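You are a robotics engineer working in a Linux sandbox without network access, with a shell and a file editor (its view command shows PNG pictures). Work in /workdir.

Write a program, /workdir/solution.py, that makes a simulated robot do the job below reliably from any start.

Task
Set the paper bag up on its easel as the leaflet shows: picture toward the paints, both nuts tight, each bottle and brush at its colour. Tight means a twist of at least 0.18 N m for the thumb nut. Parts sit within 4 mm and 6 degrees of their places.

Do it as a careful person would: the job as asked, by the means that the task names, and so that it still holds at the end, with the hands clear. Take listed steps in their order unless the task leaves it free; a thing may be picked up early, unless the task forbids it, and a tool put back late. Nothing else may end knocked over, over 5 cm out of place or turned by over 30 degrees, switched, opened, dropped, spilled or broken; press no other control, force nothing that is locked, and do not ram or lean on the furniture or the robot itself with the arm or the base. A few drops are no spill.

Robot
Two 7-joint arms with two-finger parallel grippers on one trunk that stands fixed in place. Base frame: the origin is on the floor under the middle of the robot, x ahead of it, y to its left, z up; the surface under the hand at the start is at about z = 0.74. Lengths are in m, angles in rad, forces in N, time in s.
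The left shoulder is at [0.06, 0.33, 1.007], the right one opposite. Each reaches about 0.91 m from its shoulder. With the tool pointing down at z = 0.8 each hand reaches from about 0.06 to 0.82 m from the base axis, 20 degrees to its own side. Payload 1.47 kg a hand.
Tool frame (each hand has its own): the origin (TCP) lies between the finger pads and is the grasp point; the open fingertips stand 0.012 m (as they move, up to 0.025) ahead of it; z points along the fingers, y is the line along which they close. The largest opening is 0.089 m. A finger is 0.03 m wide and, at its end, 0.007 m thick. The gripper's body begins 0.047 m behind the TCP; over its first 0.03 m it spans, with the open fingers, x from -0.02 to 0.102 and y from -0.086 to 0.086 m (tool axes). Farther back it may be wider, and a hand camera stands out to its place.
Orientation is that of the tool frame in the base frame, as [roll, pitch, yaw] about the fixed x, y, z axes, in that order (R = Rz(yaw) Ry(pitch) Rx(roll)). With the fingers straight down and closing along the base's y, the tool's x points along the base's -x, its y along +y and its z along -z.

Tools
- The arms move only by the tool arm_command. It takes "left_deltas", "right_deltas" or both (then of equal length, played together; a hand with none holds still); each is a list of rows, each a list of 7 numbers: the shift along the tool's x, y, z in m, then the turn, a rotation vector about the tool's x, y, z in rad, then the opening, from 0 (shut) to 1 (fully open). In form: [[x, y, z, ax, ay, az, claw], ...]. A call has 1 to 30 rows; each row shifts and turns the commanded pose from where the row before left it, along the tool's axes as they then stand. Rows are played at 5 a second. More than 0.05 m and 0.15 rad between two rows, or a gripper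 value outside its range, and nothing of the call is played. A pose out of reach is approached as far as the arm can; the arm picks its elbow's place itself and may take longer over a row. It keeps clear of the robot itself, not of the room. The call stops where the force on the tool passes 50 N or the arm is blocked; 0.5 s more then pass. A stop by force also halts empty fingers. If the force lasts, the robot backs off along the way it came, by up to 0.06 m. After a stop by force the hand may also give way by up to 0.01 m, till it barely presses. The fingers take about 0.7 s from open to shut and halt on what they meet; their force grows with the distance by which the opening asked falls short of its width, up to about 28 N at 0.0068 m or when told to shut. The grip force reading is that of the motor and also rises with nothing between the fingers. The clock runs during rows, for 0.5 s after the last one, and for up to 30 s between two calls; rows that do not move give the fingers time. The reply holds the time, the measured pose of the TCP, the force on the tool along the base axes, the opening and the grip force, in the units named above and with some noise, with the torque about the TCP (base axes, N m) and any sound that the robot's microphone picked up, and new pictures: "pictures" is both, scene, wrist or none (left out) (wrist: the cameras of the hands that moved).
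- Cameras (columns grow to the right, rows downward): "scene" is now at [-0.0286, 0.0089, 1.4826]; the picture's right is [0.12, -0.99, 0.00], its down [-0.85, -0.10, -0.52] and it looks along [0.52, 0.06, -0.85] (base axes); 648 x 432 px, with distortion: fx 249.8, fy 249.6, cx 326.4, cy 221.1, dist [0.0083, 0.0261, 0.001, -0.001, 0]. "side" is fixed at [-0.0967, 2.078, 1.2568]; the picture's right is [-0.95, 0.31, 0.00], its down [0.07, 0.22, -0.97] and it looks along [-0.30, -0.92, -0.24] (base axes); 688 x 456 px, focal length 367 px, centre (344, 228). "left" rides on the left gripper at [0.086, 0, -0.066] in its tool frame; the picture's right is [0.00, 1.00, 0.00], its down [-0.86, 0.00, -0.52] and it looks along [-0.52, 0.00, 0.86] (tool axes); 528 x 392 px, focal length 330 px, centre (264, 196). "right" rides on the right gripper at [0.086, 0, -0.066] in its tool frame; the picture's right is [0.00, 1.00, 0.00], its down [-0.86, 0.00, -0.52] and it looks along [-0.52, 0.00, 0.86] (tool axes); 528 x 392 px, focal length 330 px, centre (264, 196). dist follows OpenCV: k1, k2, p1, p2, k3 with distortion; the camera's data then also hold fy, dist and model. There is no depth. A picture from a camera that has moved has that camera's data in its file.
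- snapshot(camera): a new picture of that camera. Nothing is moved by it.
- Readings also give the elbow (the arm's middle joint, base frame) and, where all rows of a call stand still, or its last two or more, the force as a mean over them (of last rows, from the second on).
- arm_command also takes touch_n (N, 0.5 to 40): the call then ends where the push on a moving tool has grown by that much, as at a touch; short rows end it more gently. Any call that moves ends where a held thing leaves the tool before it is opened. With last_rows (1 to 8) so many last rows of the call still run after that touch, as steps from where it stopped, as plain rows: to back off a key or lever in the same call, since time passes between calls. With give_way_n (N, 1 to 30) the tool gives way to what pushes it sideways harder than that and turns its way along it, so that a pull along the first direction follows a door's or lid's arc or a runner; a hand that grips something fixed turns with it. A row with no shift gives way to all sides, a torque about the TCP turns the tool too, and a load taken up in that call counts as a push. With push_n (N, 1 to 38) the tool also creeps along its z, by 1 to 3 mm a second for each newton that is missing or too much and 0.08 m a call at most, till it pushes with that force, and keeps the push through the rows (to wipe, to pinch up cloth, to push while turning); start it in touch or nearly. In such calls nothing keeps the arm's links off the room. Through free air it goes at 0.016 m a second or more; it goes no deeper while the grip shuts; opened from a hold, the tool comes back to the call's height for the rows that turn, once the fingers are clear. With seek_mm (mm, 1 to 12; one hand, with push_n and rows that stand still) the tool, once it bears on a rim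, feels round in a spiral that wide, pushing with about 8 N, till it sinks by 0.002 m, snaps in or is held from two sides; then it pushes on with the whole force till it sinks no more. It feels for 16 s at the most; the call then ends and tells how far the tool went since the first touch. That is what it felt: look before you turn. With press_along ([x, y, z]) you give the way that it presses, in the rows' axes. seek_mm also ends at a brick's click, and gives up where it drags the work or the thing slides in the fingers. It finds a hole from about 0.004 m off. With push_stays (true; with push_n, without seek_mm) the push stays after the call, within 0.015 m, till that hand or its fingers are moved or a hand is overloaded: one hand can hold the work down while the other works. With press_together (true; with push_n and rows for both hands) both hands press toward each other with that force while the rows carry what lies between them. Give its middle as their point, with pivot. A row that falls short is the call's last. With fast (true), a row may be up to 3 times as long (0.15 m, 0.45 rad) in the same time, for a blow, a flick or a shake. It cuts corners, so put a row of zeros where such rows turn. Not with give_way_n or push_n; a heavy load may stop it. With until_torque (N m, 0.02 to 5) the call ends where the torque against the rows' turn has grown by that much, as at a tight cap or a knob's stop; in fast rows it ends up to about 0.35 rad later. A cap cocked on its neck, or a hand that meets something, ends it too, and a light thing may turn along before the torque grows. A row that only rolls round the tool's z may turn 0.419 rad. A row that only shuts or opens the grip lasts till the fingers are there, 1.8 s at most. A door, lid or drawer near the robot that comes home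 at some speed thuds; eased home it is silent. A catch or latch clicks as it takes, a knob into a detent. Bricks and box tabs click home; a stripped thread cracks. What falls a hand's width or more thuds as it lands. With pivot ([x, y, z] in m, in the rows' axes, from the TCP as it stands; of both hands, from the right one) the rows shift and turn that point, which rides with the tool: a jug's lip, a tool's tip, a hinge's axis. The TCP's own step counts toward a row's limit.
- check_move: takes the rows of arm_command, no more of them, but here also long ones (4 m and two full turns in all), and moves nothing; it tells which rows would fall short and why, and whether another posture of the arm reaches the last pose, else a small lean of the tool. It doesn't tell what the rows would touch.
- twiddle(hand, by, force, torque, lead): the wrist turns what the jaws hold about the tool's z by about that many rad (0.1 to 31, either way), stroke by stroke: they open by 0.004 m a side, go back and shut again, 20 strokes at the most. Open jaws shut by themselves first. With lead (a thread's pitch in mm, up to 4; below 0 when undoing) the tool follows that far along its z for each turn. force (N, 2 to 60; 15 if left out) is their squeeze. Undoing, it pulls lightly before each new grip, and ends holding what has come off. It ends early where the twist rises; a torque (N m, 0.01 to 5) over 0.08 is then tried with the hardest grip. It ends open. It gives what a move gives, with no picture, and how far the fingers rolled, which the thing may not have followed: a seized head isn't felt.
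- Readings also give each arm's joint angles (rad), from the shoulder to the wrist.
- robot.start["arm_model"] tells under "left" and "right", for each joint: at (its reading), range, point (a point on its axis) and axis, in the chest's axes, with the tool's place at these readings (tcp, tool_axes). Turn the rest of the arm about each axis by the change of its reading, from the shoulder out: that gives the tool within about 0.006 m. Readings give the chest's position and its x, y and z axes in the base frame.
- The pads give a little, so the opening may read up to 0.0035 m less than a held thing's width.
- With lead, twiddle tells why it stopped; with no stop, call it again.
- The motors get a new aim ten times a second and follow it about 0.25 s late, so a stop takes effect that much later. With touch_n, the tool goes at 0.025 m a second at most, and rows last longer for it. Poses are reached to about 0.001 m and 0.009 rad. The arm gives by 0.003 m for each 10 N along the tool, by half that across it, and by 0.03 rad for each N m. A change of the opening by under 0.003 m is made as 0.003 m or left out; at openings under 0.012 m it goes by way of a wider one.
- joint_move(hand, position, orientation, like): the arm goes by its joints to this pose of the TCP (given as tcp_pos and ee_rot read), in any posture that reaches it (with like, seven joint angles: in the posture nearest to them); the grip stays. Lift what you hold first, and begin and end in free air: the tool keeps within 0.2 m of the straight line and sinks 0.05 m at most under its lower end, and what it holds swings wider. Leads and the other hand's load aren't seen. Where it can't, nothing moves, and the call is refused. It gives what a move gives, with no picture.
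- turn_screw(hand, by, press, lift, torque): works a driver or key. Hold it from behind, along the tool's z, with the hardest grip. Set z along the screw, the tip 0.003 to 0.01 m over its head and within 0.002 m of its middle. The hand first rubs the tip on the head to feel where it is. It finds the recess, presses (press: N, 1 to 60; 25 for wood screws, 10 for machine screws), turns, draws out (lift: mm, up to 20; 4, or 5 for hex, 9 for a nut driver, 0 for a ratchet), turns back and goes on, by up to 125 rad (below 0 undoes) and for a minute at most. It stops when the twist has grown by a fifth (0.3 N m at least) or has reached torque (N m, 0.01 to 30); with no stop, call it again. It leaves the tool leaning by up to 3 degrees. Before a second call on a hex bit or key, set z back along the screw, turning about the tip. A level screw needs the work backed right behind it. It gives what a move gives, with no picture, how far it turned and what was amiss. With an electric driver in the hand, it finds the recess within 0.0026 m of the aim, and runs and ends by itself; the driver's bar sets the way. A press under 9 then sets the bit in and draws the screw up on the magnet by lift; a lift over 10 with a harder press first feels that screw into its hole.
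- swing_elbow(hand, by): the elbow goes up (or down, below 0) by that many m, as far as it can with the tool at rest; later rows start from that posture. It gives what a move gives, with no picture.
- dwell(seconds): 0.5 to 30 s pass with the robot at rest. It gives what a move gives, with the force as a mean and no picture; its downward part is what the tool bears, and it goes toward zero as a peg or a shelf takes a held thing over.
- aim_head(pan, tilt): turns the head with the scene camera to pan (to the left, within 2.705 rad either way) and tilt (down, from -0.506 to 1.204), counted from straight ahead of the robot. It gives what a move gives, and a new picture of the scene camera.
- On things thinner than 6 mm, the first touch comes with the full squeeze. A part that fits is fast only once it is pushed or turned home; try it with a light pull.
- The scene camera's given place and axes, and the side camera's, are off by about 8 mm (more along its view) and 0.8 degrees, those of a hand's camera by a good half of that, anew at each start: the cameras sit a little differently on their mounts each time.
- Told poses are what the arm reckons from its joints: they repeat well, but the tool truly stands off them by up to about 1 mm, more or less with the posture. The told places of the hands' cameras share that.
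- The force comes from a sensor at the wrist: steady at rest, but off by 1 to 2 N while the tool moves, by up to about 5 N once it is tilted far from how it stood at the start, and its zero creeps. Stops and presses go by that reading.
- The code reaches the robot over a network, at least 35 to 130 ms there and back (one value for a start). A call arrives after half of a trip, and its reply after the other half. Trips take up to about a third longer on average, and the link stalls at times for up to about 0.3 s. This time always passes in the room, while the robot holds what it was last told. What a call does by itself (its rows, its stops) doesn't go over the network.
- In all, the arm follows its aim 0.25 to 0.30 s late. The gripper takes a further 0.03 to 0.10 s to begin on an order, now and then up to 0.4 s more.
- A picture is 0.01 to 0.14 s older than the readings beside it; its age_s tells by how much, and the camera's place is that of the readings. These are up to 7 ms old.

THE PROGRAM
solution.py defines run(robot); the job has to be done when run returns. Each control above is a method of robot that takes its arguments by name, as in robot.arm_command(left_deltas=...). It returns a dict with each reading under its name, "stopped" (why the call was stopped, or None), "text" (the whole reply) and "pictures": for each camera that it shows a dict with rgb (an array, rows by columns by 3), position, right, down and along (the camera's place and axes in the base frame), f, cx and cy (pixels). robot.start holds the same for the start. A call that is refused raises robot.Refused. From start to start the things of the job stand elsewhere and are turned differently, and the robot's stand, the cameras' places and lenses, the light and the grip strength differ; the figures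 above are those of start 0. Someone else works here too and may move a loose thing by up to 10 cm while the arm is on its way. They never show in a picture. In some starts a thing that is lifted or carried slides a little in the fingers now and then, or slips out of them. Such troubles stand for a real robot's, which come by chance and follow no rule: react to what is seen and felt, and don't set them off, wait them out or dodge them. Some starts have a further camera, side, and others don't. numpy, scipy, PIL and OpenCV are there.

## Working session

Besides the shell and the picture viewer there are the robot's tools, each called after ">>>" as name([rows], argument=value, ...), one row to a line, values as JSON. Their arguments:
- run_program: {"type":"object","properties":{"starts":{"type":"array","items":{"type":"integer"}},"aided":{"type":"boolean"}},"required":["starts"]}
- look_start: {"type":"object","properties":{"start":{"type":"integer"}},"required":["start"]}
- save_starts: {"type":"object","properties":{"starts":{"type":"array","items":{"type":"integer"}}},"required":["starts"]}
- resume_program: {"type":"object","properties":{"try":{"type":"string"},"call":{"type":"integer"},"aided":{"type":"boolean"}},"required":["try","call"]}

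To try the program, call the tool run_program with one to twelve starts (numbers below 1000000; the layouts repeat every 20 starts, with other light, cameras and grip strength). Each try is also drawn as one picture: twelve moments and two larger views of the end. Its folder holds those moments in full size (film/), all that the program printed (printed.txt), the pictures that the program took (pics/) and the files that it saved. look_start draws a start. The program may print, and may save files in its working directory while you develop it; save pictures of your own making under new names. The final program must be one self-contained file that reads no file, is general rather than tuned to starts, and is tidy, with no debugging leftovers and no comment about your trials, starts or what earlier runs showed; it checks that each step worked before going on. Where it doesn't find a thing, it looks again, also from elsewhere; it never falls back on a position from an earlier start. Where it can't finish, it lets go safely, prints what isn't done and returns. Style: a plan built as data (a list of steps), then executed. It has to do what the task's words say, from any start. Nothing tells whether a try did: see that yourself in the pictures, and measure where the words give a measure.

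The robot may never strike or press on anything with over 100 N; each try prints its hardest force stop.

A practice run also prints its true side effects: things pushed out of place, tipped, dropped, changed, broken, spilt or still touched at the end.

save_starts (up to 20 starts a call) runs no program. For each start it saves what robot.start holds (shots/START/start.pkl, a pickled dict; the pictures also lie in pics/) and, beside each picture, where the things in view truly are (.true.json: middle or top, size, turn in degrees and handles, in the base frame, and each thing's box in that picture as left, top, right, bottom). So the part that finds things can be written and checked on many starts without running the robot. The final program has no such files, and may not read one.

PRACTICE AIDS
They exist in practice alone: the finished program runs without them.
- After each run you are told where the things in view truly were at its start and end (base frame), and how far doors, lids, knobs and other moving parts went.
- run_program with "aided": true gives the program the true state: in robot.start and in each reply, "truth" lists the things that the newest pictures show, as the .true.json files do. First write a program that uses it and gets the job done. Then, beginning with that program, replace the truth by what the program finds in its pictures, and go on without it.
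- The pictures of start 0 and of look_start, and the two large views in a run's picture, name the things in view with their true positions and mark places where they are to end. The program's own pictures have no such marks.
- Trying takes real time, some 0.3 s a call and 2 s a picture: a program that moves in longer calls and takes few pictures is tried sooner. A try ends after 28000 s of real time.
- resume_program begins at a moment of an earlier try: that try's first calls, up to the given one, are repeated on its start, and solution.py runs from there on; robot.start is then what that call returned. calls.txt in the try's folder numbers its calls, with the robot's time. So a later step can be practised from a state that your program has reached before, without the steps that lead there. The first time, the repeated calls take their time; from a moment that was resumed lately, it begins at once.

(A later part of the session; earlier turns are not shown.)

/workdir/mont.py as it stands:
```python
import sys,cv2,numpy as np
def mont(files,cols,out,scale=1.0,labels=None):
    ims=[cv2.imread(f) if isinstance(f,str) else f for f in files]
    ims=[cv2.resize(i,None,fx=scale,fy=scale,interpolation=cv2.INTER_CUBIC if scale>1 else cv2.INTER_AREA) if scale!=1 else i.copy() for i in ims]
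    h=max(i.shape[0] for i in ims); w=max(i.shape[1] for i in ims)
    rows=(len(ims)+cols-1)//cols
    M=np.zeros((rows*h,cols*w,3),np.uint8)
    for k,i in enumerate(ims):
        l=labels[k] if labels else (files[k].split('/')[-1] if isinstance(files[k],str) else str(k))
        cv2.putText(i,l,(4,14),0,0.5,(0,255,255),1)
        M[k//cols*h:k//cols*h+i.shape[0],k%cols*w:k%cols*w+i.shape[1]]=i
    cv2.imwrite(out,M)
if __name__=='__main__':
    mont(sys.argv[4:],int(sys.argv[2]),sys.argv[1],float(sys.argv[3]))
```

```bash
cd /workdir && cat src/e_see.py
```

```text
# ------------------------------------------------------ finding the things

VIEW_PLAY = (0.7, 0.7, 0.7, 0.07, 0.07, 0.07)
MOUNT_PLAY = (4, 4, 7, 0.5, 0.5, 0.5)
LOOKS = np.array([turn(Z, way) @ turn(Y, -tilt) @ DOWN @ turn(Z, roll)
                  for tilt in (0, 18, 36, 54, 72) for way in ALL_ROUND[:12 if tilt else 1] for roll in ALL_ROUND])


class Scene:
    """What is known of the table, and the means to find out more."""

    def __init__(self, robot):
        self.robot = robot
        self.left, self.right = self.arms = Arm(robot, 'left'), Arm(robot, 'right')
        self.head_mount = Body(None, EYE)
        self.parts = kit()
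        self.base, self.board = Body(BASE), Body(BOARD)
        self.racks, self.table = Body(RACKS, EYE, self.board), Body(TABLE, EYE, self.board)
        self.keep_out = [Body(shape, EYE, self.board) for shape in [UNSURVEYED, *KEEP_OUT]]
        self.views = {}

    def other(self, arm):
        return self.left if arm is self.right else self.right

    def things(self, but=None):
        """All bodies that are known and can be seen."""
        found = [part for part in self.parts.values() if part.local is not None and part is not but]
        return [self.base, self.racks, self.board, *found]

    def obstacles(self, arm, but=None):
        if self.board.local is None:
            return planes_of([Body(UNKNOWN_ROOM, EYE), *self.other(arm).bodies()])
        return planes_of([*self.things(but or arm.held), self.table, *self.keep_out, *self.other(arm).bodies()])

    def photo(self, arm=None):
        """A new picture from an arm's camera, or from the head."""
        camera = arm.side if arm else 'scene'
        picture = self.robot.snapshot(camera=camera)['pictures'][camera]
        blinds = [body for each in self.arms for body in each.bodies()[:1 if each is arm else 2]]
        return View(picture, arm.mount if arm else self.head_mount, blinds)

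    def park(self, arm):
        """Takes the arm out of the way, to its own side."""
        if not arm.parked:
            poses = np.array([shift(x, arm.sign * y, 1120) @ turn(Z, yaw) @ DOWN
                              for x, y in ((330, 410), (330, 470), (300, 540)) for yaw in ALL_ROUND])
            self.go_to_best(arm, poses, abs(arm.posture(poses).roll - arm.roll) / 60 - abs(poses[:, 1, 3]) / 100)
            arm.parked = True

    def go_to_best(self, arm, poses, costs, planes=None, accept=lambda pose: True):
        """Goes to the cheapest of the poses that is clear and can be reached."""
        planes = self.obstacles(arm) if planes is None else planes
        costs = costs + arm.strain(poses)
        order = np.argsort(costs)[:min(400, np.isfinite(costs).sum())]
        for pose, _ in zip((pose for pose in poses[order] if accept(pose) and arm.clearance(pose[None], planes)[0] > 22), range(5)):
            try:
                return arm.travel(pose, planes)
            except Trouble as trouble:
                if 'no clear way' not in str(trouble):
                    raise
        raise Trouble(f'the {arm.side} hand finds no place to go to')

    def look(self, arm, target, distance, along, yaw=None, planes=None):
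        """A picture of target, from about that distance and looking about along that direction."""
        aims = np.array([shift(*-reach * unit(np.array([aside, 0, 1]))) for reach in (distance, 1.25 * distance)
                         for aside in (0, 0.3, -0.3)])
        cameras = (shift(*target) @ LOOKS @ LENS @ shift(*-inv(LENS)[:3, :3] @ LENS[:3, 3]))[:, None] @ aims
        off_middle = np.tile([0, 0.5, 0.5, 0.7, 1.2, 1.2], len(LOOKS))
        cameras = cameras.reshape(-1, 4, 4)
        tools = cameras @ inv(LENS)
        costs = (off_middle + (angle_between(target - cameras[:, :3, 3], along) / 18) ** 2
                 + norm(tools[:, :3, 3] - arm.pose[:3, 3], axis=1) / 400)
        if yaw is None:
            costs += abs(arm.posture(tools).roll - arm.roll) / 120
        else:
            costs += (angle_between(tools[:, :3, 1], rotate(turn(Z, yaw), Y)) / 30) ** 2
        blinds = planes_of(self.other(arm).bodies())
        self.go_to_best(arm, tools, costs, planes,
                        lambda tool: entry(blinds - [0, 0, 0, 12], (tool @ LENS)[:3, 3], target[None])[0] > 1)
        return self.photo(arm)

    def look_over(self, arm, spot, distance, yaw, slant):
        """A picture of a spot on the board with the hand turned by yaw and the sight slanting from the upright."""
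        yaw = arm.sign * yaw + heading(self.board.pose)
        along = rotate(turn(Z, yaw) @ turn(Y, -slant), -Z)
        return self.look(arm, carry(self.board.pose, (*spot, BASE_TOP))[0], distance, along, yaw)

    def find_easel(self):
        """Finds the base roughly from the head, or else from the hands."""
        def glances():
            yield self.photo()
            for arm in self.arms:
                self.park(arm)
            for pan, tilt in ((0, 0.95), (0.3, 0.8), (-0.3, 0.8)):
                self.robot.aim_head(pan=pan, tilt=tilt)
                yield self.photo()
            for arm in self.arms:
                yield self.look(arm, np.array([560, arm.sign * 80, TABLE_HEIGHT]), 450, X - 2 * Z)
                self.park(arm)
        for view in glances():
            fit, pose = spot_base(view)
            if fit > 0.7:
                self.base.put(pose)
                self.board.put(pose)
                return
        raise Trouble('the base is nowhere to be seen')

    def survey(self, side):
        """Learns from several views of the base how this hand's camera sits, then looks over its half of the board."""
        arm = getattr(self, side)
        self.park(self.other(arm))
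        first, views = not self.views, []
        for yaw, slant in ((0, 38), (90, 12), (180, 0), (270, 32)):
            view = self.look_over(arm, (0, 0), 270, yaw, slant)
            if first and not views:
                fit, pose = spot_base(view)
                if fit < 0.6:
                    raise Trouble('the base is not where the head saw it')
                self.base.put(pose)
                self.board.put(pose)
            seen, _ = climb(BASE, self.base.pose, self.base.pose, (6, 6, 5, 0.5, 0.5, 0.8), [(view, view.depth([]))], 12)
            view.local = inv(view.camera) @ self.base.pose @ inv(seen) @ view.camera
            views.append(view)
        spread = (10, 10, 0.3, 0.05, 0.05, 2) if first else (0.5, 0.5, 0.2, 0.02, 0.02, 0.1)
        adjust(views, [self.base], {self.base: (self.base.pose, spread)},
               loose={arm.mount: MOUNT_PLAY, **dict.fromkeys(views, VIEW_PLAY)})
        if agreement(self.base, views, [self.base])[0] < 0.5:
            raise Trouble(f'the {side} camera does not make out the base')
        self.base.put(levelled(self.base.pose))
        if first:
            self.board.put(self.base.pose)
        views += [self.look_over(arm, (-60, arm.sign * 290), 340, yaw, slant) for yaw, slant in ((270, 5), (90, 25), (20, 38))]
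        self.views[side] = views

    def take_stock(self):
        """Finds the board and every part in the survey's pictures."""
        views = [view for side in self.views.values() for view in side]
        sights = [(view, view.depth([self.base])) for view in views]
        for spread in (3, 40):
            pose, _ = climb(RACKS, self.board.pose, self.board.pose, (spread, spread, 0, 0, 0, spread / 6), sights)
            self.board.put(pose)
            adjust(views, [self.board, self.racks], {self.board: (pose, (2, 2, 0.01, 0.01, 0.01, 0.3))}, [self.base])
            if agreement(self.racks, views, self.things())[0] > 0.35:
                break
        for part in sorted(self.parts.values(), key=lambda part: part.rack is None):
            if not self.search(part, views):
                self.find(part)
        self.keep_out = [body for body in self.keep_out if body.shape is not UNSURVEYED]

    def resting(self, shape, poses):
        """The poses, raised or lowered until the shape rests on what is under it."""
        points = carry(poses, shape.rims[::len(shape.rims) // 60 + 1])
        sky = self.board.pose[:3, 3] + 1e7 * Z
        share = entry(planes_of([self.table, self.board, self.racks, self.base]), sky, points.reshape(-1, 3))
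        room = ((np.minimum(share, 1.0001) - 1) * 1e7).reshape(points.shape[:2]).min(1)
        return twist(room[:, None] * [0, 0, -1, 0, 0, 0]) @ poses

    def likely_spots(self, part, sights):
        """The places on the table at which the pictures agree best on the part's colour."""
        colour = part.shape.skins[0][0] if part.shape.skins else 'blue'
        grid = np.mgrid[-230:260:6, -560:560:6, 4:70:14].reshape(3, -1).T
        points, votes = carry(self.board.pose, grid), np.zeros(len(grid))
        for view, depth in sights:
            local = carry(inv(view.camera), points)
            pixels = view.pixels(local)
            cells = view.index(pixels)
            shown = cv2.blur(view.colours[colour].astype(np.float32), (5, 5))
            votes += shown[cells] * (view.inside(pixels) & (local[:, 2] < depth[cells]) & (local[:, 2] > 30))
        for twin in self.things(part):
            if twin.shape is part.shape:
                votes[gaps(twin.planes, points).min(-1) < 8] = 0
        for _ in range(4):
            spot = points[votes.argmax()]
            if votes.max() > 0.3:
                yield spot
            votes[norm((points - spot)[:, :2], axis=1) < 30] = 0

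    def search(self, part, views):
        """Looks for the part in these pictures: in its rack first, then anywhere and lying anyhow."""
        sights = [(view, view.depth(self.things(part))) for view in views]

        def nearest(point):
            def size(sight):
                local = carry(inv(sight[0].camera), point)
                pixel = sight[0].pixels(local)
                shown = sight[0].inside(pixel, 15)[0] and 30 < local[0, 2] < sight[1][sight[0].index(pixel)][0] + 10
                return shown * sight[0].focal / norm(local)
            return sorted(filter(size, sights), key=size)[-4:]

        def settle_on(pose, frame, spread, some):
            part.put(pose)
            adjust([view for view, _ in some], [part], {part: (frame, spread)}, self.things())
            share, length = agreement(part, [view for view, _ in some], self.things())
            if share < 0.5 or length < 80:
                part.put(None)
            return part.local is not None

        if part.rack is not None:
            rack = self.board.pose @ part.rack
            some, spread = nearest(carry(rack, part.shape.middle)[0]), (1, 1, 0.3, 1, 1, 1.5)
            if some and settle_on(climb(part.shape, rack, rack, spread, some)[0], rack, spread, some):
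                return True
        found = []
        for spot in self.likely_spots(part, sights):
            some, count = nearest(spot), 500
            turns = twist(RANDOM.uniform(0, 360, (count, 1)) * [0, 0, 0, 0, 0, 1]) @ RANDOM.choice(part.kind.rests, count)
            inner = RANDOM.choice(part.shape.rims, (count, 2)).mean(1)
            turns[:, :3, 3] = spot - np.einsum('nij,nj->ni', turns[:, :3, :3], inner)
            seeds = self.resting(part.shape, turns)
            for seed in seeds[np.argsort(-match(part.shape, seeds, some, rough=True))[:3 * bool(some)]]:
                frame = shift(*carry(seed, part.shape.middle)[0])
                tip = 700 / np.ptp(part.shape.corners, axis=0).max()
                found.append((*climb(part.shape, seed, frame, (7, 7, 3, tip, tip, tip), some, 10), some))
        if not found:
            return False
        pose, score, some = max(found, key=lambda each: each[1])
        if score < 10 or not settle_on(pose, shift(*carry(pose, part.shape.middle)[0]), (3, 3, 3, 6, 6, 6), some):
            return False
        self.square_up(part)
        rested = self.resting(part.shape, part.pose[None])[0]
        if abs(rested[2, 3] - part.pose[2, 3]) < 3:
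            part.put(rested)
        if part.kind.round:
            axis = part.pose[:3, 2]
            slant = turn(Z, np.degrees(np.arctan2(axis[1], axis[0]))) @ turn(Y, angle_between(axis, Z))
            part.put(shift(*part.pose[:3, 3]) @ slant)
        return True

    def square_up(self, part):
        """Takes a part that stands all but level as level, and one that has no top as right side up."""
        middle = part.shape.middle
        if part.kind.flips and part.pose[2, 2] < 0:
            part.put(part.pose @ shift(*middle) @ turn(Y, 180) @ shift(*-middle))
        level = levelled(part.pose @ shift(*middle)) @ shift(*-middle)
        if norm(carry(level, part.shape.corners) - carry(part.pose, part.shape.corners), axis=1).max() < 1.8:
            part.put(level, part.parent)

    def find(self, part, near=None):
        """Looks about for a part until it is found: around near, if given, and then all over the table."""
        spots = [(x, y) for y in (0, -300, 300) for x in (-90, 110)]
        if near is not None:
            here = carry(inv(self.board.pose), near)[0, :2]
            spots = [here] + sorted(spots, key=lambda spot: norm(spot - here))
        for spot in spots:
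            point = carry(self.board.pose, (*spot, 20))[0]
            arm = min(self.arms, key=lambda arm: norm(arm.shoulder - point) + 1000 * bool(arm.held))
            self.park(self.other(arm))
            views = []
            for along in ((0.5, -0.3, -1), (0.1, 0.45, -1)):
                try:
                    views.append(self.look(arm, point, 330, np.array(along)))
                except Trouble as trouble:
                    print(f'Looking for the {part.name}: {trouble}')
            if views and self.search(part, views):
                return
        raise Trouble(f'the {part.name} is nowhere to be seen')

    def resight(self, part, view):
        """Whether the part still shows where it was known to be; if so, its pose is refined."""
        before, frame, spread = part.pose, shift(*part.middle), (1.5, 1.5, 0.5, 0.6, 0.6, 1.5)
        pose, _ = climb(part.shape, before, frame, spread, [(view, view.depth(self.things(part)))])
        part.put(pose, part.parent)
        adjust([view], [part], {part: (frame, spread)}, self.things())
        share, length = agreement(part, [view], self.things())
        if share > 0.5 and length > 40:
            self.square_up(part)
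            return True
        part.put(before, part.parent)
        return False

    def gauge(self, part, views, frame, spread):
        """Fits the part and the easel together, so that the cameras' errors drop out.

        Returns the part's covariance in frame, and whether it shows as fitted.
        """
        riders = [each for each in self.parts.values() if each.parent is self.base and each is not part]
        frames = [each for each in riders if each.kind in (upright(), bar())]
        loose = dict.fromkeys(views, VIEW_PLAY)

        def fit(reaches):
            free = {self.base: (self.base.pose, (0.7, 0.7, 0.1, 0.01, 0.01, 0.2)), part: (frame, spread),
                    **{each: (each.pose, (0.25, 0.25, 0.1, 0.2, 0.2, 0.3)) for each in frames}}
            return adjust(views, [self.base, part, *frames], free, self.things(), loose, reaches)[part]

        def sights(but):
            return [(view, view.depth([thing for thing in self.things() if thing is not but])) for view in views]

        share, length = agreement(self.base, views, self.things())
        if share < 0.5 and length > 200:
            self.base.put(climb(BASE, self.base.pose, self.base.pose, (5, 5, 0, 0, 0, 1), sights(self.base), 10)[0])
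        around = sights(part)
        part.put(climb(part.shape, part.pose, frame, np.multiply(spread, 0.6), around, 6)[0], part.parent)
        covariance = fit((3, 3, 2, 2, 1.5, 1.5))
        wide = np.where(np.greater(spread, 1), 4, 1) * spread
        pose, score = climb(part.shape, part.pose, frame, wide, around, 12)
        if score > 1.15 * max(match(part.shape, part.pose[None], around, rough=False)[0], 0) + 10:
            part.put(pose, part.parent)
            covariance = fit((3, 2, 2, 1.5, 1.5))
        share, length = agreement(part, views, self.things())
        return covariance, share > 0.45 and length > 40
```

```bash
cd /workdir && cat src/f_job.py
```

```text
# ------------------------------------------------------------ doing the job

NUT_PITCH, NUT_TORQUE = 1.0, 0.28
FEEL = sorted(((i + j % 2 / 2, j * 0.87) for i in range(-3, 4) for j in range(-3, 4)), key=lambda spot: norm(spot))[:25]


def raised(pose, height):
    return shift(z=height) @ pose


class Job(Scene):
    """The steps that the plan is made of."""

    def posts(self, part):
        """The uprights that guide this part to its place."""
        if part.kind not in (bag(), bar(), nut()):
            return []
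        return [self.parts[f'{side} upright'] for side, sign in (('left', 1), ('right', -1)) if sign * part.place[1, 3] >= 0]

    def seat(self, part):
        """Where the part belongs on the easel as that now stands."""
        pose = self.base.pose @ part.place
        tops = np.array([carry(post.pose, (0, 0, POST_HEIGHT + 10))[0] for post in self.posts(part)])
        if len(tops):
            across = tops[0] - tops[-1] if len(tops) == 2 else pose[:3, 1]
            pose = shift(*tops.mean(0)[:2], pose[2, 3]) @ turn(Z, np.degrees(np.arctan2(-across[0], across[1])))
        return pose

    def seats(self, part):
        return [SimpleNamespace(pose=lambda yaw=yaw: self.seat(part) @ turn(Z, yaw), depth=part.depth, clear=part.clear,
                                final=True) for yaw in part.kind.yaws]

    def spare_places(self, part):
        """Where the part can be put down to be taken anew."""
        if part.rack is not None and part.kind is not upright():
            poses, depth = [self.board.pose @ part.rack @ turn(Z, yaw) for yaw in part.kind.yaws], RACK_TOP - RACK_FLOOR
        else:
            spots = [self.board.pose @ shift(x, y) for x in (-130, -100) for y in (0, -70, 70, -140, 140, -210, 210)]
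            others = planes_of([thing for thing in self.things(part) if thing is not self.board])
            room = clearance(carry(np.array(spots), part.shape.rims), np.zeros(len(part.shape.rims)), others)
            poses = [spots[k] @ turn(Z, yaw) for k in np.argsort(-room.clip(0, 35), kind='stable')[:2] if room[k] > 8
                     for yaw in part.kind.yaws]
            depth = 0
        return [SimpleNamespace(pose=lambda pose=pose: pose, depth=depth, clear=depth + 15, final=False) for pose in poses]

    def lift_for(self, part):
        """How far the part has to go straight up to be free."""
        if norm(part.pose[:2, 3] - (self.base.pose @ part.place)[:2, 3]) < 8:
            return max(part.clear + (self.base.pose @ part.place)[2, 3] - part.pose[2, 3], 15)
        return 35

    @staticmethod
    def standoff(part, hold):
        """How far behind its grip the hand has to be for the fingers to be off the part."""
        return float(np.clip(38 - carry(hold, part.shape.corners)[:, 2].min(), 55, 85))

    def room_cost(self, part, tools, openings):
        """A cost for how close the hand comes to other things; infinite where it would touch them."""
        floor = planes_of([self.table, self.board])
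        others = planes_of([thing for thing in [*self.things(part), *self.keep_out] if thing is not self.board])
        least = np.min([hand_clearance(tools, opening, others) for opening in openings], 0)
        low = np.min([hand_clearance(tools, opening, floor) for opening in openings], 0)
        return np.where((least > 1.5) & (low > 1.2), 6 / np.maximum(least, 1), np.inf)

    def placing_strain(self, arm, part, holds, place):
        """The cost of bringing the part to a place with each of these holds (its poses in the tool's frame)."""
        tools = place.pose() @ inv(holds)
        cost = np.maximum(arm.strain(tools), arm.strain(raised(tools, place.clear + 5)))
        foot = carry(inv(LENS) @ holds, (0, 0, 0))[:, 0]
        sidelong = angle_between(foot, rotate(inv(LENS) @ holds, -Z))
        return cost + 1.5 * ((abs(foot[:, 1]) > 0.53 * foot[:, 2]) | (sidelong < 9))

    def placing_room(self, part, hold, width, place):
        tool = place.pose() @ inv(hold)
        way = [raised(tool, height) for height in np.linspace(0, place.clear, 4)]
        away = min((self.room_cost(part, between(tool, back, 20, 9), [width + 7]).max()
                    for back in self.retreats(part, tool, hold)))
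        return max(self.room_cost(part, np.array(way), [width]).max(), self.room_cost(part, tool[None], [width + 7])[0], away)

    def retreats(self, part, tool, hold):
        back = self.standoff(part, hold)
        return [tool @ shift(z=-back), raised(tool, back)]

    def approach(self, arm, part, grip, tool):
        """The cost of the best way in to a grip, and the pose that it starts from, in the grip's frame."""
        opening = grip.width + 2 * grip.play
        best, there = (np.inf, None), self.room_cost(part, tool[None], [opening, grip.width])[0]
        for extra, back in enumerate(self.retreats(part, tool, inv(grip.tool)) if there < np.inf else []):
            way = between(tool, back, 15, 9)
            if hand_clearance(inv(tool @ inv(grip.tool)) @ way, opening, part.shape.planes).min() > 1:
                cost = max(there, self.room_cost(part, way, [opening]).max()) + arm.strain(back) / 4 + extra
                best = min(best, (cost, inv(tool) @ back), key=lambda each: each[0])
        return best

    def choose_grip(self, part, places):
        """The arm, grip and way in that best serve both to take the part and to bring it to one of the places."""
        grips = part.kind.grips
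        holds = inv([grip.tool for grip in grips])
        starts = [part.pose]
        if part.kind.flips and part.pose[2, 2] < 0.4:
            starts.append(part.pose @ shift(*part.shape.middle) @ turn(Y, 180) @ shift(*-part.shape.middle))
        options = []
        for start, arm in product(starts, self.arms):
            tools = start @ inv(holds)
            rolls = arm.posture(tools).roll
            taking = np.maximum(arm.strain(tools), arm.strain(raised(tools, self.lift_for(part))))
            taking += [grip.cost for grip in grips] + abs(rolls - arm.roll) / 400 + 0.15 * arm.parked
            for place in places:
                costs = taking + self.placing_strain(arm, part, holds, place)
                costs += abs(rolls - arm.posture(place.pose() @ inv(holds)).roll) / 400
                options += [(costs[k], k, start, arm, place, tools[k]) for k in np.flatnonzero(costs < 25)]
        ways_in, feasible = {}, []
        for cost, k, start, arm, place, tool in sorted(options, key=lambda option: option[0]):
            if feasible and cost + 0.3 > min(feasible)[0] or len(feasible) > 40:
                break
            key = k, id(start), arm
            ways_in[key] = ways_in.get(key) or self.approach(arm, part, grips[k], tool)
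            cost += ways_in[key][0]
            if cost < np.inf:
                cost += self.placing_room(part, holds[k], grips[k].width, place)
            if cost < np.inf:
                feasible.append((cost, len(feasible), start, arm, grips[k], ways_in[key][1]))
        if not feasible:
            return None
        part.put(min(feasible)[2])
        return min(feasible)[3:]

    def choose_place(self, arm, part, places):
        """The best of the places for the part as it is held now."""
        costs = [self.placing_strain(arm, part, part.local[None], place)[0]
                 + abs(arm.posture(place.pose() @ inv(part.local)).roll - arm.roll) / 400 for place in places]
        costs = [cost if cost == np.inf else cost + self.placing_room(part, part.local, arm.opening + 1, place)
                 for cost, place in zip(costs, places)]
        return places[np.argmin(costs)] if min(costs, default=np.inf) < np.inf else None

    def pick(self, part, arm, grip, back):
        """Takes the part, after a last look at it."""
        self.park(self.other(arm))
        arm.jaws = grip.width + 2 * grip.play
        arm.travel(part.pose @ grip.tool @ back, self.obstacles(arm))
        view, planned = self.photo(arm), part.pose @ grip.tool
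        if not self.resight(part, view):
            near = part.middle
            part.put(None)
            self.find(part, near)
            raise Trouble(f'the {part.name} had moved')
        tool = part.pose @ grip.tool
        if norm(untwist(inv(planned) @ tool)) > 6:
            raise Trouble(f'the {part.name} had shifted')
        lift = self.lift_for(part)
        arm.play(between(arm.aim, tool @ back @ arm.lag, 5, 3))
        if arm.glide(tool @ shift(*6 * unit(back[:3, 3])), 5, touch_n=5) or arm.glide(tool, 1.5, touch_n=3):
            short = norm(arm.pose[:3, 3] - tool[:3, 3])
            arm.glide(arm.pose @ (shift(*2 * unit(back[:3, 3])) if short < 3 else back), 10)
            if short >= 3:
                raise Trouble(f'the fingers met something on the way to the {part.name}')
        seen = untwist(inv(arm.pose) @ part.pose @ grip.tool)
        arm.grip(0)
        if not -4 < arm.opening - grip.width < 2.5:
            arm.grip(grip.width + 2 * grip.play)
            arm.glide(arm.pose @ back)
            raise Trouble(f'the fingers missed the {part.name}')
        arm.held, part.parent, part.local = part, arm, twist(seen * [1, 0, 1, 0, 1, 0]) @ inv(grip.tool)
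        arm.play(between(arm.aim, raised(arm.aim, lift), 8, 3))

    def steer(self, arm, pose, pace, **until):
        """Moves the held part straight to this pose."""
        return arm.glide(pose @ inv(arm.held.local), pace, **until)

    def watch(self, arm, place):
        """Brings the other hand to where it sees the held part's lower end from the side."""
        part, helper = arm.held, self.other(arm)
        target = raised(place.pose(), place.depth + 10)[:3, 3]
        side = unit(arm.pose[:3, 1] * [1, 1, 0])
        side *= np.sign(side @ (target - helper.shoulder) + 300 * side[0])
        seated = Body(hand(round(arm.opening) + 7).shape, place.pose() @ inv(part.local))
        try:
            self.look(helper, target, 210, side - 0.7 * Z, planes=np.concatenate([self.obstacles(helper), seated.planes]))
        except Trouble as trouble:
            print(f'No second view of the {part.name}: {trouble}')

    def measure_held(self, arm, place, spread):
        """Measures how the part sits in the fingers and to the easel.  Returns how unsure its lower end is."""
        part, frame = arm.held, arm.pose @ shift(z=10)
        views = [self.photo(each) for each in self.arms if not each.parked]
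        covariance, shown = self.gauge(part, views, frame, spread)
        lever = np.cross(np.eye(3), carry(inv(frame), part.pose[:3, 3])[0]).T
        spread = (frame[:3, :3] @ np.c_[np.eye(3), np.radians(lever)])[:2]
        return np.sqrt(np.linalg.eigvalsh(spread @ covariance @ spread.T).max()) if shown else np.inf

    def lower_into(self, arm, place):
        """Brings the held part over its place, feels it in, and lets go."""
        part, helper = arm.held, self.other(arm)
        first, later = (2, 0.8, 1.5, 0.3, 1.5, 0.3), (1.1, 0.6, 0.7, 0.2, 1.1, 0.2)

        def over(height, aside=(0, 0)):
            return shift(*aside, height) @ place.pose()

        def height():
            return part.pose[2, 3] - place.pose()[2, 3]

        for _ in range(4):
            off = untwist(inv(over(place.clear)) @ part.pose)
            arm.travel(over(place.clear) @ inv(part.local), self.obstacles(arm))
            unsure = self.measure_held(arm, place, first)
            if unsure > 0.8 and place.depth and helper.parked:
                self.watch(arm, place)
                unsure = self.measure_held(arm, place, first)
            off = untwist(inv(over(place.clear)) @ part.pose)
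            if norm(off[:2]) < 4 and norm(off[3:]) < 3 and abs(off[2]) < 5:
                break
            if self.choose_place(arm, part, [place]) is None:
                raise Trouble(f'the {part.name} has slid too far in the fingers')
        self.steer(arm, over(place.clear - 2), 3)
        offsets = iter(FEEL)
        for attempt in range(len(FEEL) if place.depth else 0):
            aside = next(offsets)
            if self.steer(arm, over(place.depth + 3, aside), 3, touch_n=3):
                self.steer(arm, raised(part.pose, 5), 3)
            if attempt % 3 == 0:
                if attempt and helper.parked:
                    self.watch(arm, place)
                before = (inv(place.pose()) @ part.pose)[:2, 3]
                self.measure_held(arm, place, later)
                if norm((inv(place.pose()) @ part.pose)[:2, 3] - before) > 1:
                    offsets = iter(FEEL)
                    aside = next(offsets)
                self.steer(arm, over(place.depth + 1.5, aside), 1.5, touch_n=3)
            if not self.steer(arm, over(place.depth - 4, aside), 1, touch_n=3) or height() < place.depth - 3:
                break
            self.steer(arm, raised(part.pose, 6), 3)
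        else:
            aside = 0, 0
            if place.depth:
                self.steer(arm, over(place.clear), 10)
                raise Trouble(f'the {part.name} does not go in')
        for _ in range(4):
            if height() < 5 or not self.steer(arm, over(3, aside), 4, touch_n=6):
                self.steer(arm, over(-3, aside), 1, touch_n=3)
            if height() < 3:
                break
            aside = aside + 0.5 * unit(arm.force[:2])
            self.steer(arm, over(height() + 4, aside), 2)
        self.let_go(arm, place.final)

    def let_go(self, arm, on_easel):
        """Opens the fingers and draws the hand off the part."""
        part, hold = arm.held, arm.held.local
        arm.glide(raised(arm.pose, 0.8), 2)
        arm.held = None
        part.put(part.pose, self.base if on_easel else None)
        arm.grip(arm.opening + 9)
        self.back_off(arm, self.retreats(part, arm.aim, hold))

    def back_off(self, arm, goals):
        planes = self.obstacles(arm)
        ways = [between(arm.aim, goal, 10, 5) for goal in goals]
        ways = [way[:max(1, np.argmin(np.r_[arm.posture(way).slack > 4, False]))] for way in ways]
        arm.play(max(ways, key=lambda way: min(arm.clearance(way, planes).min(), 3) + len(way) / 4))

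    def in_place(self, part, views, pose):
        """Whether the pictures show the part at this pose on the easel."""
        spread = (1.1, 1.1, 1.1, 1.1, 1.1, 1.5)
        _, shown = self.gauge(part, views, shift(*part.middle), spread)
        off = norm(part.middle - carry(pose, part.shape.middle)[0])
        tilt = angle_between(part.pose[:3, 2], Z)
        turned = min(abs(heading(inv(pose @ turn(Z, yaw)) @ part.pose)) for yaw in part.kind.yaws)
        return shown and off < 3.5 and tilt < 5 and (part.kind.round or turned < 5)

    def confirm(self, arm, part, pose):
        """Checks by sight that the part sits at this pose, from where the hand is or else from the front."""
        if self.in_place(part, [self.photo(each) for each in self.arms if not each.parked], pose):
            return True
        self.park(self.other(arm))
        part.put(pose @ turn(Z, min(part.kind.yaws, key=lambda yaw: abs(heading(inv(pose @ turn(Z, yaw)) @ part.pose)))), self.base)
        return self.in_place(part, [self.look(arm, part.middle, 230, rotate(self.base.pose, X - 0.8 * Z))], pose)

    def install(self, name):
        """Brings a part to its place, by way of a spare place if it cannot be held suitably at once."""
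        part = self.parts[name]
        for _ in range(3):
            if part.seated:
                return
            if part.local is None:
                self.find(part)
            if not isinstance(part.parent, Arm):
                choice = self.choose_grip(part, self.seats(part)) or self.choose_grip(part, self.spare_places(part))
                if choice is None:
                    raise Trouble(f'the {name} cannot be gripped where it is')
                self.pick(part, *choice)
            arm = part.parent
            place = self.choose_place(arm, part, self.seats(part)) or self.choose_place(arm, part, self.spare_places(part))
            if place is None:
                raise Trouble(f'the {name} cannot be set down as it is held')
            self.lower_into(arm, place)
            if place.final:
                part.seated = self.confirm(arm, part, self.seat(part))
            if not part.seated:
                near = part.middle
                part.put(None)
                self.find(part, near)
        if not part.seated:
            raise Trouble(f'the {name} is not in its place')

    def choose_stroke(self, part):
        """The arm and the row of poses with which the nut is best turned clockwise."""
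        foot = self.seat(part)[:3, 3] - NUT_RISE * Z
        options = []
        for arm, pitch in product(self.arms, (0, 10, -10, 18, -18, 26, -26)):
            slant, aside = np.radians(abs(pitch)), -pitch / 4.5
            depth = (4.5 - (15 - abs(aside)) * np.sin(slant)) / np.cos(slant)
            grip = turn(Y, -pitch) @ DOWN @ shift(aside, 0, depth - fingertip(27))
            tools = np.array([shift(*foot + 7 * Z) @ turn(Z, -yaw) @ grip for yaw in range(0, 720, 15)])
            costs = arm.strain(tools) + self.room_cost(part, tools, [27, 37])
            smooth = abs(np.diff(arm.posture(tools).roll)) < 60
            for first, steps in product(range(24), (12, 8, 6, 4)):
                if smooth[first:first + steps].all():
                    cost = (costs[first:first + steps + 1].max() + arm.strain(raised(tools[first], 22)) / 4 + 12 / steps
                            + abs(pitch) / 10 + 0.3 * arm.parked)
                    options.append((cost, arm, tools[first], 15 * steps))
        cost, arm, start, sweep = min(options, key=lambda option: option[0])
        if cost == np.inf:
            raise Trouble(f'the {part.name} cannot be turned')
        return arm, start, sweep

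    def tighten(self, name):
        """Screws a nut down stroke by stroke, until the wrist feels the twist that is asked for."""
        part = self.parts[name]
        if part.tight:
            return
        self.install(name)
        arm, start, sweep = self.choose_stroke(part)
        self.park(self.other(arm))
        arm.jaws = 42
        arm.travel(raised(start, 22), self.obstacles(arm))
        view = self.photo(arm)
        self.gauge(part, [view], shift(*part.middle), (1, 1, 2, 0.5, 0.5, 0.5))
        told = view.told @ arm.mount.local @ inv(view.camera)
        axis = carry(told, part.middle)[0] * [1, 1, 0]
        start = shift(*axis - self.seat(part)[:3, 3] * [1, 1, 0]) @ start

        def stroke(angles):
            return [shift(*axis - NUT_PITCH * angle / 360 * Z) @ turn(Z, -angle) @ shift(*-axis) @ start for angle in angles]

        arm.glide(start, 3, touch_n=4)
        turned, firm = 0, False
        try:
            while not part.tight:
                if turned > 360 * (NUT_RISE / NUT_PITCH + 3):
                    raise Trouble(f'the {name} does not get tight')
                arm.play(stroke([0]))
                arm.grip(0)
                if not 22 < arm.opening < 30:
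                    raise Trouble(f'the fingers missed the {name}')
                before = arm.pose
                angles = np.arange(1.5, 45.1, 1.5) if firm else np.arange(7.5, sweep + 1, 7.5)
                stopped = arm.play(stroke(angles), until_torque=NUT_TORQUE if firm else 0.16)
                went = -heading(arm.pose @ inv(before)) % 360 if stopped else angles[-1]
                went = 0 if went > angles[-1] + 20 else went
                turned += went
                part.tight, firm = firm and stopped, stopped
                arm.jaws = 37
                arm.play([arm.aim] * 2 + stroke(np.linspace(went, 0, int(went / 20) + 2)[1:] if not part.tight else [went]), fast=True)
        finally:
            arm.grip(40)
            self.back_off(arm, [raised(arm.aim, 40), arm.aim @ shift(z=-40)])
        down = raised(self.seat(part), -NUT_RISE)
        part.put(down, self.base)
        if not self.confirm(arm, part, down):
            part.tight = False
            raise Trouble(f'the {name} is not down on the bar')

    def inspect(self):
        """Looks the finished easel over from the front."""
        self.park(self.left)
        target = carry(self.base.pose, (0, 0, 120))[0]
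        views = [self.look(self.right, target, 330, rotate(self.base.pose, X + aside * Y - 0.7 * Z)) for aside in (0.5, -0.1)]
        for part in self.parts.values():
            pose = raised(self.base.pose @ part.place, -NUT_RISE * part.tight)
            if part.seated and not self.in_place(part, views, pose):
                print(f'The {part.name} does not show at its place.')

    def recover(self):
        """After a trouble: gets both hands free of whatever they touch."""
        for arm in self.arms:
            if not arm.parked and self.board.local is not None and arm.clearance(arm.pose[None], self.obstacles(arm))[0] < 5:
                if not arm.held:
                    arm.grip(max(arm.opening + 8, 30))
                self.back_off(arm, [raised(arm.aim, 40), arm.aim @ shift(z=-40)])

    def finish(self):
        """Puts down what is still held and takes both hands clear."""
        for arm in self.arms:
            if arm.held:
                place = self.choose_place(arm, arm.held, self.spare_places(arm.held))
                if place:
                    self.lower_into(arm, place)
                else:
                    arm.glide(raised(arm.pose, self.board.pose[2, 3] - 15 - carry(arm.held.pose, arm.held.shape.corners)[:, 2].min()), 5, touch_n=4)
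                    self.let_go(arm, False)
            self.park(arm)


# ------------------------------------------------------------------ the plan

def step(title, action, *arguments, after=None):
    return SimpleNamespace(title=title, action=action, arguments=arguments, after=after)


PLAN = [
    step('find the easel', Job.find_easel),
    step('survey the left side', Job.survey, 'left', after='find the easel'),
    step('survey the right side', Job.survey, 'right', after='survey the left side'),
    step('find the parts', Job.take_stock, after='survey the right side'),
    step('stand the right upright', Job.install, 'right upright', after='find the parts'),
    step('stand the left upright', Job.install, 'left upright', after='stand the right upright'),
    step('slide the bag in', Job.install, 'bag', after='stand the left upright'),
    step('lay the bar on', Job.install, 'bar', after='slide the bag in'),
    step('screw on the left nut', Job.tighten, 'left nut', after='lay the bar on'),
    step('screw on the right nut', Job.tighten, 'right nut', after='lay the bar on'),
    step('stand the red bottle', Job.install, 'red bottle', after='find the parts'),
    step('stand the green bottle', Job.install, 'green bottle', after='find the parts'),
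    step('stand the black brush', Job.install, 'black brush', after='find the parts'),
    step('stand the blue brush', Job.install, 'blue brush', after='find the parts'),
    step('look the easel over', Job.inspect, after='find the parts'),
    step('take the hands clear', Job.finish),
]
ATTEMPTS = 5


def run(robot):
    job, done = Job(robot), {None}
    for each in PLAN:
        for _ in range(ATTEMPTS if each.after in done else 0):
            try:
                job.recover()
                each.action(job, *each.arguments)
            except (Trouble, robot.Refused) as trouble:
                print(f'Trying to {each.title}: {trouble}')
            else:
                done.add(each.title)
                break
    undone = [each.title for each in PLAN if each.title not in done]
    print('Not done: ' + ', '.join(undone) + '.' if undone else 'The easel is set up.')
```

```bash
cd /workdir && cat src/z_debug.py lg.py dv.py build.sh; ls runs | tail -20
```

```text
# ---- development add-on
import pickle as _pickle, time as _time, traceback as _tb, os as _os
np.set_printoptions(suppress=True, linewidth=200, precision=2)
_L = SimpleNamespace(n=0, events=[], t=0.0, calls=0, truth=None, job=None, depth=0)
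def _say(*a):
    with open('dbg.txt', 'a') as f: print(f'[{_L.t:6.1f} #{_L.calls}]', ' ' * _L.depth, *a, file=f)
class _Robot:
    def __init__(s, r): s.r, s.start, s.Refused = r, r.start, r.Refused
    def __getattr__(s, name):
        def call(**k):
            _L.calls += 1
            rep = getattr(s.r, name)(**k)
            _L.t = float(rep.get('time', _L.t) or _L.t); _L.last = rep
            if rep.get('truth'): _L.truth = rep['truth']
            _L.events.append(('call', _L.calls, name, k, {a: b for a, b in rep.items() if a != 'pictures'}))
            if name == 'check_move' and 'fall short' in rep['text']: _say('check_move:', rep['text'][:300].replace('\n', ' '))
            if rep.get('stopped'):
                side = 'left' if 'left_deltas' in k else 'right'
                _say('   stop:', rep['stopped'][:90], np.array(rep[side + '_wrist_force']), np.array(rep[side + '_ft_torque']))
            for line in rep['text'].split('\n') if name != 'check_move' else []:
                if not line.startswith(('time', 'left_', 'right_', 'chest', 'head pan', 'stops so far', 'stopped in', 'left joints allow', 'right joints allow', 'picture')) and name not in ('snapshot', 'swing_elbow'): _say('   TEXT', line[:200])
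            return rep
        return call
def _name(job, x):
    if x is None: return None
    for k in ('left', 'right', 'base', 'board'):
        if getattr(job, k) is x: return k
    return x.name
def _state(job):
    return dict(parts={k: (p.local, _name(job, p.parent), p.seated, p.tight) for k, p in job.parts.items()}, base=job.base.local, board=job.board.local,
                arms={a.side: dict(pose=a.pose, opening=a.opening, elbow=a.elbow, mount=a.mount.local, held=_name(job, a.held), parked=a.parked, roll=a.roll, aim=a.aim, jaws=a.jaws, lag=a.lag) for a in job.arms},
                surveyed=len(job.keep_out) == len(KEEP_OUT))
def _arg(job, a):
    if isinstance(a, View): return ('view', a.n, a.local)
    if isinstance(a, (Part, Arm)): return ('thing', _name(job, a))
    if isinstance(a, list): return ('list', [_arg(job, b) for b in a])
    if isinstance(a, SimpleNamespace): return ('other', None)
    return ('plain', a)
def _true(part):
    words = {'upright': 'upright', 'bag': 'gift bag', 'bar': 'slotted', 'nut': 'thumb nut', 'red bottle': 'red craft', 'green bottle': 'pine craft', 'black brush': 'black mop', 'blue brush': 'blue mop'}
    key = [w for k, w in words.items() if k in part.name][0] if part.name != 'bar' else 'slotted'
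    c = [t for t in _L.truth or [] if key in t['name']]
    if not c or part.local is None: return ''
    t = min(c, key=lambda t: norm(np.array(t['centre']) * 1000 - part.middle))
    return f"err {(part.middle - np.array(t['centre']) * 1000).round(1)} true tilt {t.get('tilt')} yaw {t.get('yaw')}"
def _where(job, part):
    if part.local is None: return 'not found'
    return f'{untwist(inv(job.base.pose) @ part.pose).round(1)} {_true(part)}'
def _desc(arm, T):
    at = arm.posture(T); return f"{arm.side} tilt {angle_between(T[:3, 2], -Z):.0f} cam {T[:3, 0].round(1)} slack {at.slack:.0f} roll {at.roll:.0f} bend {at.bend:.0f}"
def _wrap(name, before=None, after=None, log=False):
    f = getattr(Job, name)
    def g(job, *a, **k):
        if log: _L.events.append(('vision', _L.calls, name, [_arg(job, x) for x in a], _state(job)))
        if before: _say(name, before(job, *a))
        t = _time.process_time(); _L.depth += 1
        try: r = f(job, *a, **k)
        except Trouble as e: _say('!!', name, e); raise
        finally: _L.depth -= 1
        if after: _say(name, '->', after(job, r, *a), f'cpu {_time.process_time() - t:.1f}')
        return r
    g.__name__ = name; setattr(Job, name, g)
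_photo = Scene.photo
def photo(job, arm=None):
    v = _photo(job, arm); _L.n += 1; v.n = _L.n
    pic = dict(list(_L.last['pictures'].values())[0]); pic['rgb'] = cv2.imencode('.png', pic['rgb'])[1]
    _L.events.append(('photo', _L.calls, v.n, arm and arm.side, pic, _state(job), _L.truth))
    return v
Scene.photo = photo
_wrap('find_easel', after=lambda j, r: untwist(j.base.pose))
_wrap('survey', after=lambda j, r, side: f"base {untwist(j.base.pose)} mount {untwist(getattr(j, side).mount.local)}")
_wrap('take_stock', after=lambda j, r: untwist(inv(j.base.pose) @ j.board.pose))
_wrap('search', after=lambda j, r, p, v: f'{p.name} {[x.n for x in v] if len(v) < 5 else ""} {_where(j, p)}', log=True)
_wrap('find', before=lambda j, p, *a: p.name)
_wrap('resight', after=lambda j, r, p, v: f'{r} {p.name} [{v.n}] {_where(j, p)}', log=True)
_wrap('gauge', after=lambda j, r, p, v, *a: f'{r[1]} {p.name} {[x.n for x in v]} {_where(j, p)} sd {np.sqrt(np.diag(r[0]))} nudge {untwist(v[0].local)[:3]}', log=True)
_wrap('pick', before=lambda j, p, arm, grip, back: f'{p.name} {_desc(arm, p.pose @ grip.tool)} at {carry(grip.tool, [0, 0, fingertip(grip.width)])[0].round()}',
      after=lambda j, r, p, arm, *a: f'opening {arm.opening:.1f}')
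_wrap('lower_into', before=lambda j, arm, place: f'{arm.held.name} {_desc(arm, place.pose() @ inv(arm.held.local))} final {place.final} at {untwist(inv(j.base.pose) @ place.pose())}')
_wrap('measure_held', after=lambda j, r, arm, place, s: f'unsure {r:.2f} off {untwist(inv(place.pose()) @ arm.held.pose)} hold {untwist(arm.held.local)}')
_wrap('steer', after=lambda j, r, arm, pose, pace: f'{r} to {untwist(inv(j.seat(arm.held)) @ pose)[:3]} at {untwist(inv(j.seat(arm.held)) @ arm.held.pose)[:3]} F {arm.force}')
_wrap('watch', after=lambda j, r, arm, place: _desc(j.other(arm), j.other(arm).pose))
_wrap('confirm', after=lambda j, r, arm, p, pose: f'{r} {p.name}')
_wrap('choose_stroke', after=lambda j, r, p: f'{_desc(r[0], r[1])} sweep {r[2]}')
_wrap('install', before=lambda j, n: n)
_wrap('tighten', before=lambda j, n: n)
_wrap('inspect', before=lambda j: '')
_wrap('finish', before=lambda j: '')
for _s in PLAN: _s.action = getattr(Job, _s.action.__name__)
_run = run
def run(robot):
    try: _run(_Robot(robot))
    except Exception: _tb.print_exc(); print(_tb.format_exc())
    finally:
        _pickle.dump(dict(start={k: v for k, v in robot.start.items() if k != 'pictures'}, events=_L.events), open('log.pkl', 'wb'))
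        _say('end; cpu', round(_time.process_time()))
"""offline access to a run's log"""
from dv import *
class Log:
    def __init__(s,run):
        d=pickle.load(open(glob.glob(f'/workdir/runs/{run}/**/log.pkl',recursive=True)[0],'rb')); s.start=d['start']; s.ev=d['events']
        s.photos={e[2]:e for e in s.ev if e[0]=='photo'}; s.vis=[e for e in s.ev if e[0]=='vision']; s.calls={e[1]:e for e in s.ev if e[0]=='call'}
        s.Refused=Exception; s.job=Job(s); s.cache={}
    def thing(s,n): return None if n is None else s.job.parts.get(n) or getattr(s.job,n)
    def restore(s,st):
        j=s.job; j.base.local=st['base']; j.board.local=st['board']
        for k,(loc,par,se,ti) in st['parts'].items(): p=j.parts[k]; p.local,p.parent,p.seated,p.tight=loc,s.thing(par),se,ti
        for k,a in st['arms'].items():
            arm=getattr(j,k); arm.pose,arm.opening,arm.elbow,arm.parked,arm.roll,arm.aim,arm.jaws,arm.lag=[a[x] for x in('pose','opening','elbow','parked','roll','aim','jaws','lag')]; arm.mount.local=a['mount']; arm.held=s.thing(a['held'])
        j.keep_out=[Body(sh,EYE,j.board) for sh in ([] if st['surveyed'] else [UNSURVEYED])+KEEP_OUT]
        return j
    def view(s,n):
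        if n not in s.cache:
            _,_,_,side,pic,st,truth=s.photos[n]; pic=dict(pic); pic['rgb']=cv2.imdecode(pic['rgb'],1); blinds=[]
            for k,a in st['arms'].items():
                arm=Arm(s,k); arm.pose,arm.opening,arm.elbow=a['pose'],a['opening'],a['elbow']; blinds+=arm.bodies()[:1 if k==side else 2]
            s.cache[n]=View(pic,getattr(s.job,side).mount if side else s.job.head_mount,blinds); s.cache[n].n=n; s.cache[n].truth=truth; s.cache[n].side=side
        return s.cache[n]
    def arg(s,a):
        if a[0]=='view': v=s.view(a[1]); v.local=a[2]; return v
        if a[0]=='thing': return s.thing(a[1])
        if a[0]=='list': return [s.arg(b) for b in a[1]]
        return a[1]
    def at(s,e):
        s.restore(e[4]); return [s.arg(a) for a in e[3]]
    def show(s,n):
        s.restore(s.photos[n][5]); return overlay(s.view(n),s.job.things() if s.job.base.local is not None else [])
"""dev helpers: load the sources, draw overlays"""
import pickle,glob,sys,time,cv2,numpy as np
from mont import mont
import pk
np.set_printoptions(suppress=True,linewidth=200,precision=2)
for f in sorted(glob.glob('/workdir/src/[a-y]_*.py')): exec(compile(open(f).read(),f,'exec'))
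def overlay(view,bodies,blockers=(),k=2,crop=None,rot=True):
    im=cv2.resize(view.rgb[:,:,::-1].copy(),None,fx=k,fy=k,interpolation=cv2.INTER_CUBIC)
    for b in bodies:
        if b.pose is None: continue
        e=edge_offsets(b,view,[x for x in [*bodies,*blockers] if x.pose is not None],2)
        for p,o,s in zip(view.pixels(e.local),e.offset,e.strength):
            c=(0,255,0) if abs(o)<0.6 and s>0.2 else (0,255,255) if abs(o)<1.2 and s>0.2 else (255,0,255)
            cv2.circle(im,tuple(np.round(((p+.5)*k-.5)*8).astype(int)),6,c,-1,cv2.LINE_AA,3)
    if crop is not None:
        c=((view.project(np.array([crop[0]]))[0]+.5)*k).astype(int); h=crop[1]
        c=np.clip(c,h,np.array(im.shape[1::-1])-h); im=im[c[1]-h:c[1]+h,c[0]-h:c[0]+h]
    return cv2.rotate(im,cv2.ROTATE_180) if rot else im
#!/bin/bash
# build.sh final | dev [extra python line]
cd /workdir; cat src/[a-y]_*.py > solution.py
if [ "$1" != final ]; then cat src/z_debug.py >> solution.py; echo "$2" >> solution.py; fi
python -c "exec(open('solution.py').read())" && wc -l solution.py
010_start18
010_start3
010_start4
010_start5
010_start7
010_start8
011_start0
011_start1
011_start10
011_start16
011_start17
011_start18
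011_start3
011_start7
011_start8
012_start0
012_start12
012_start18
012_start3
012_start7
```

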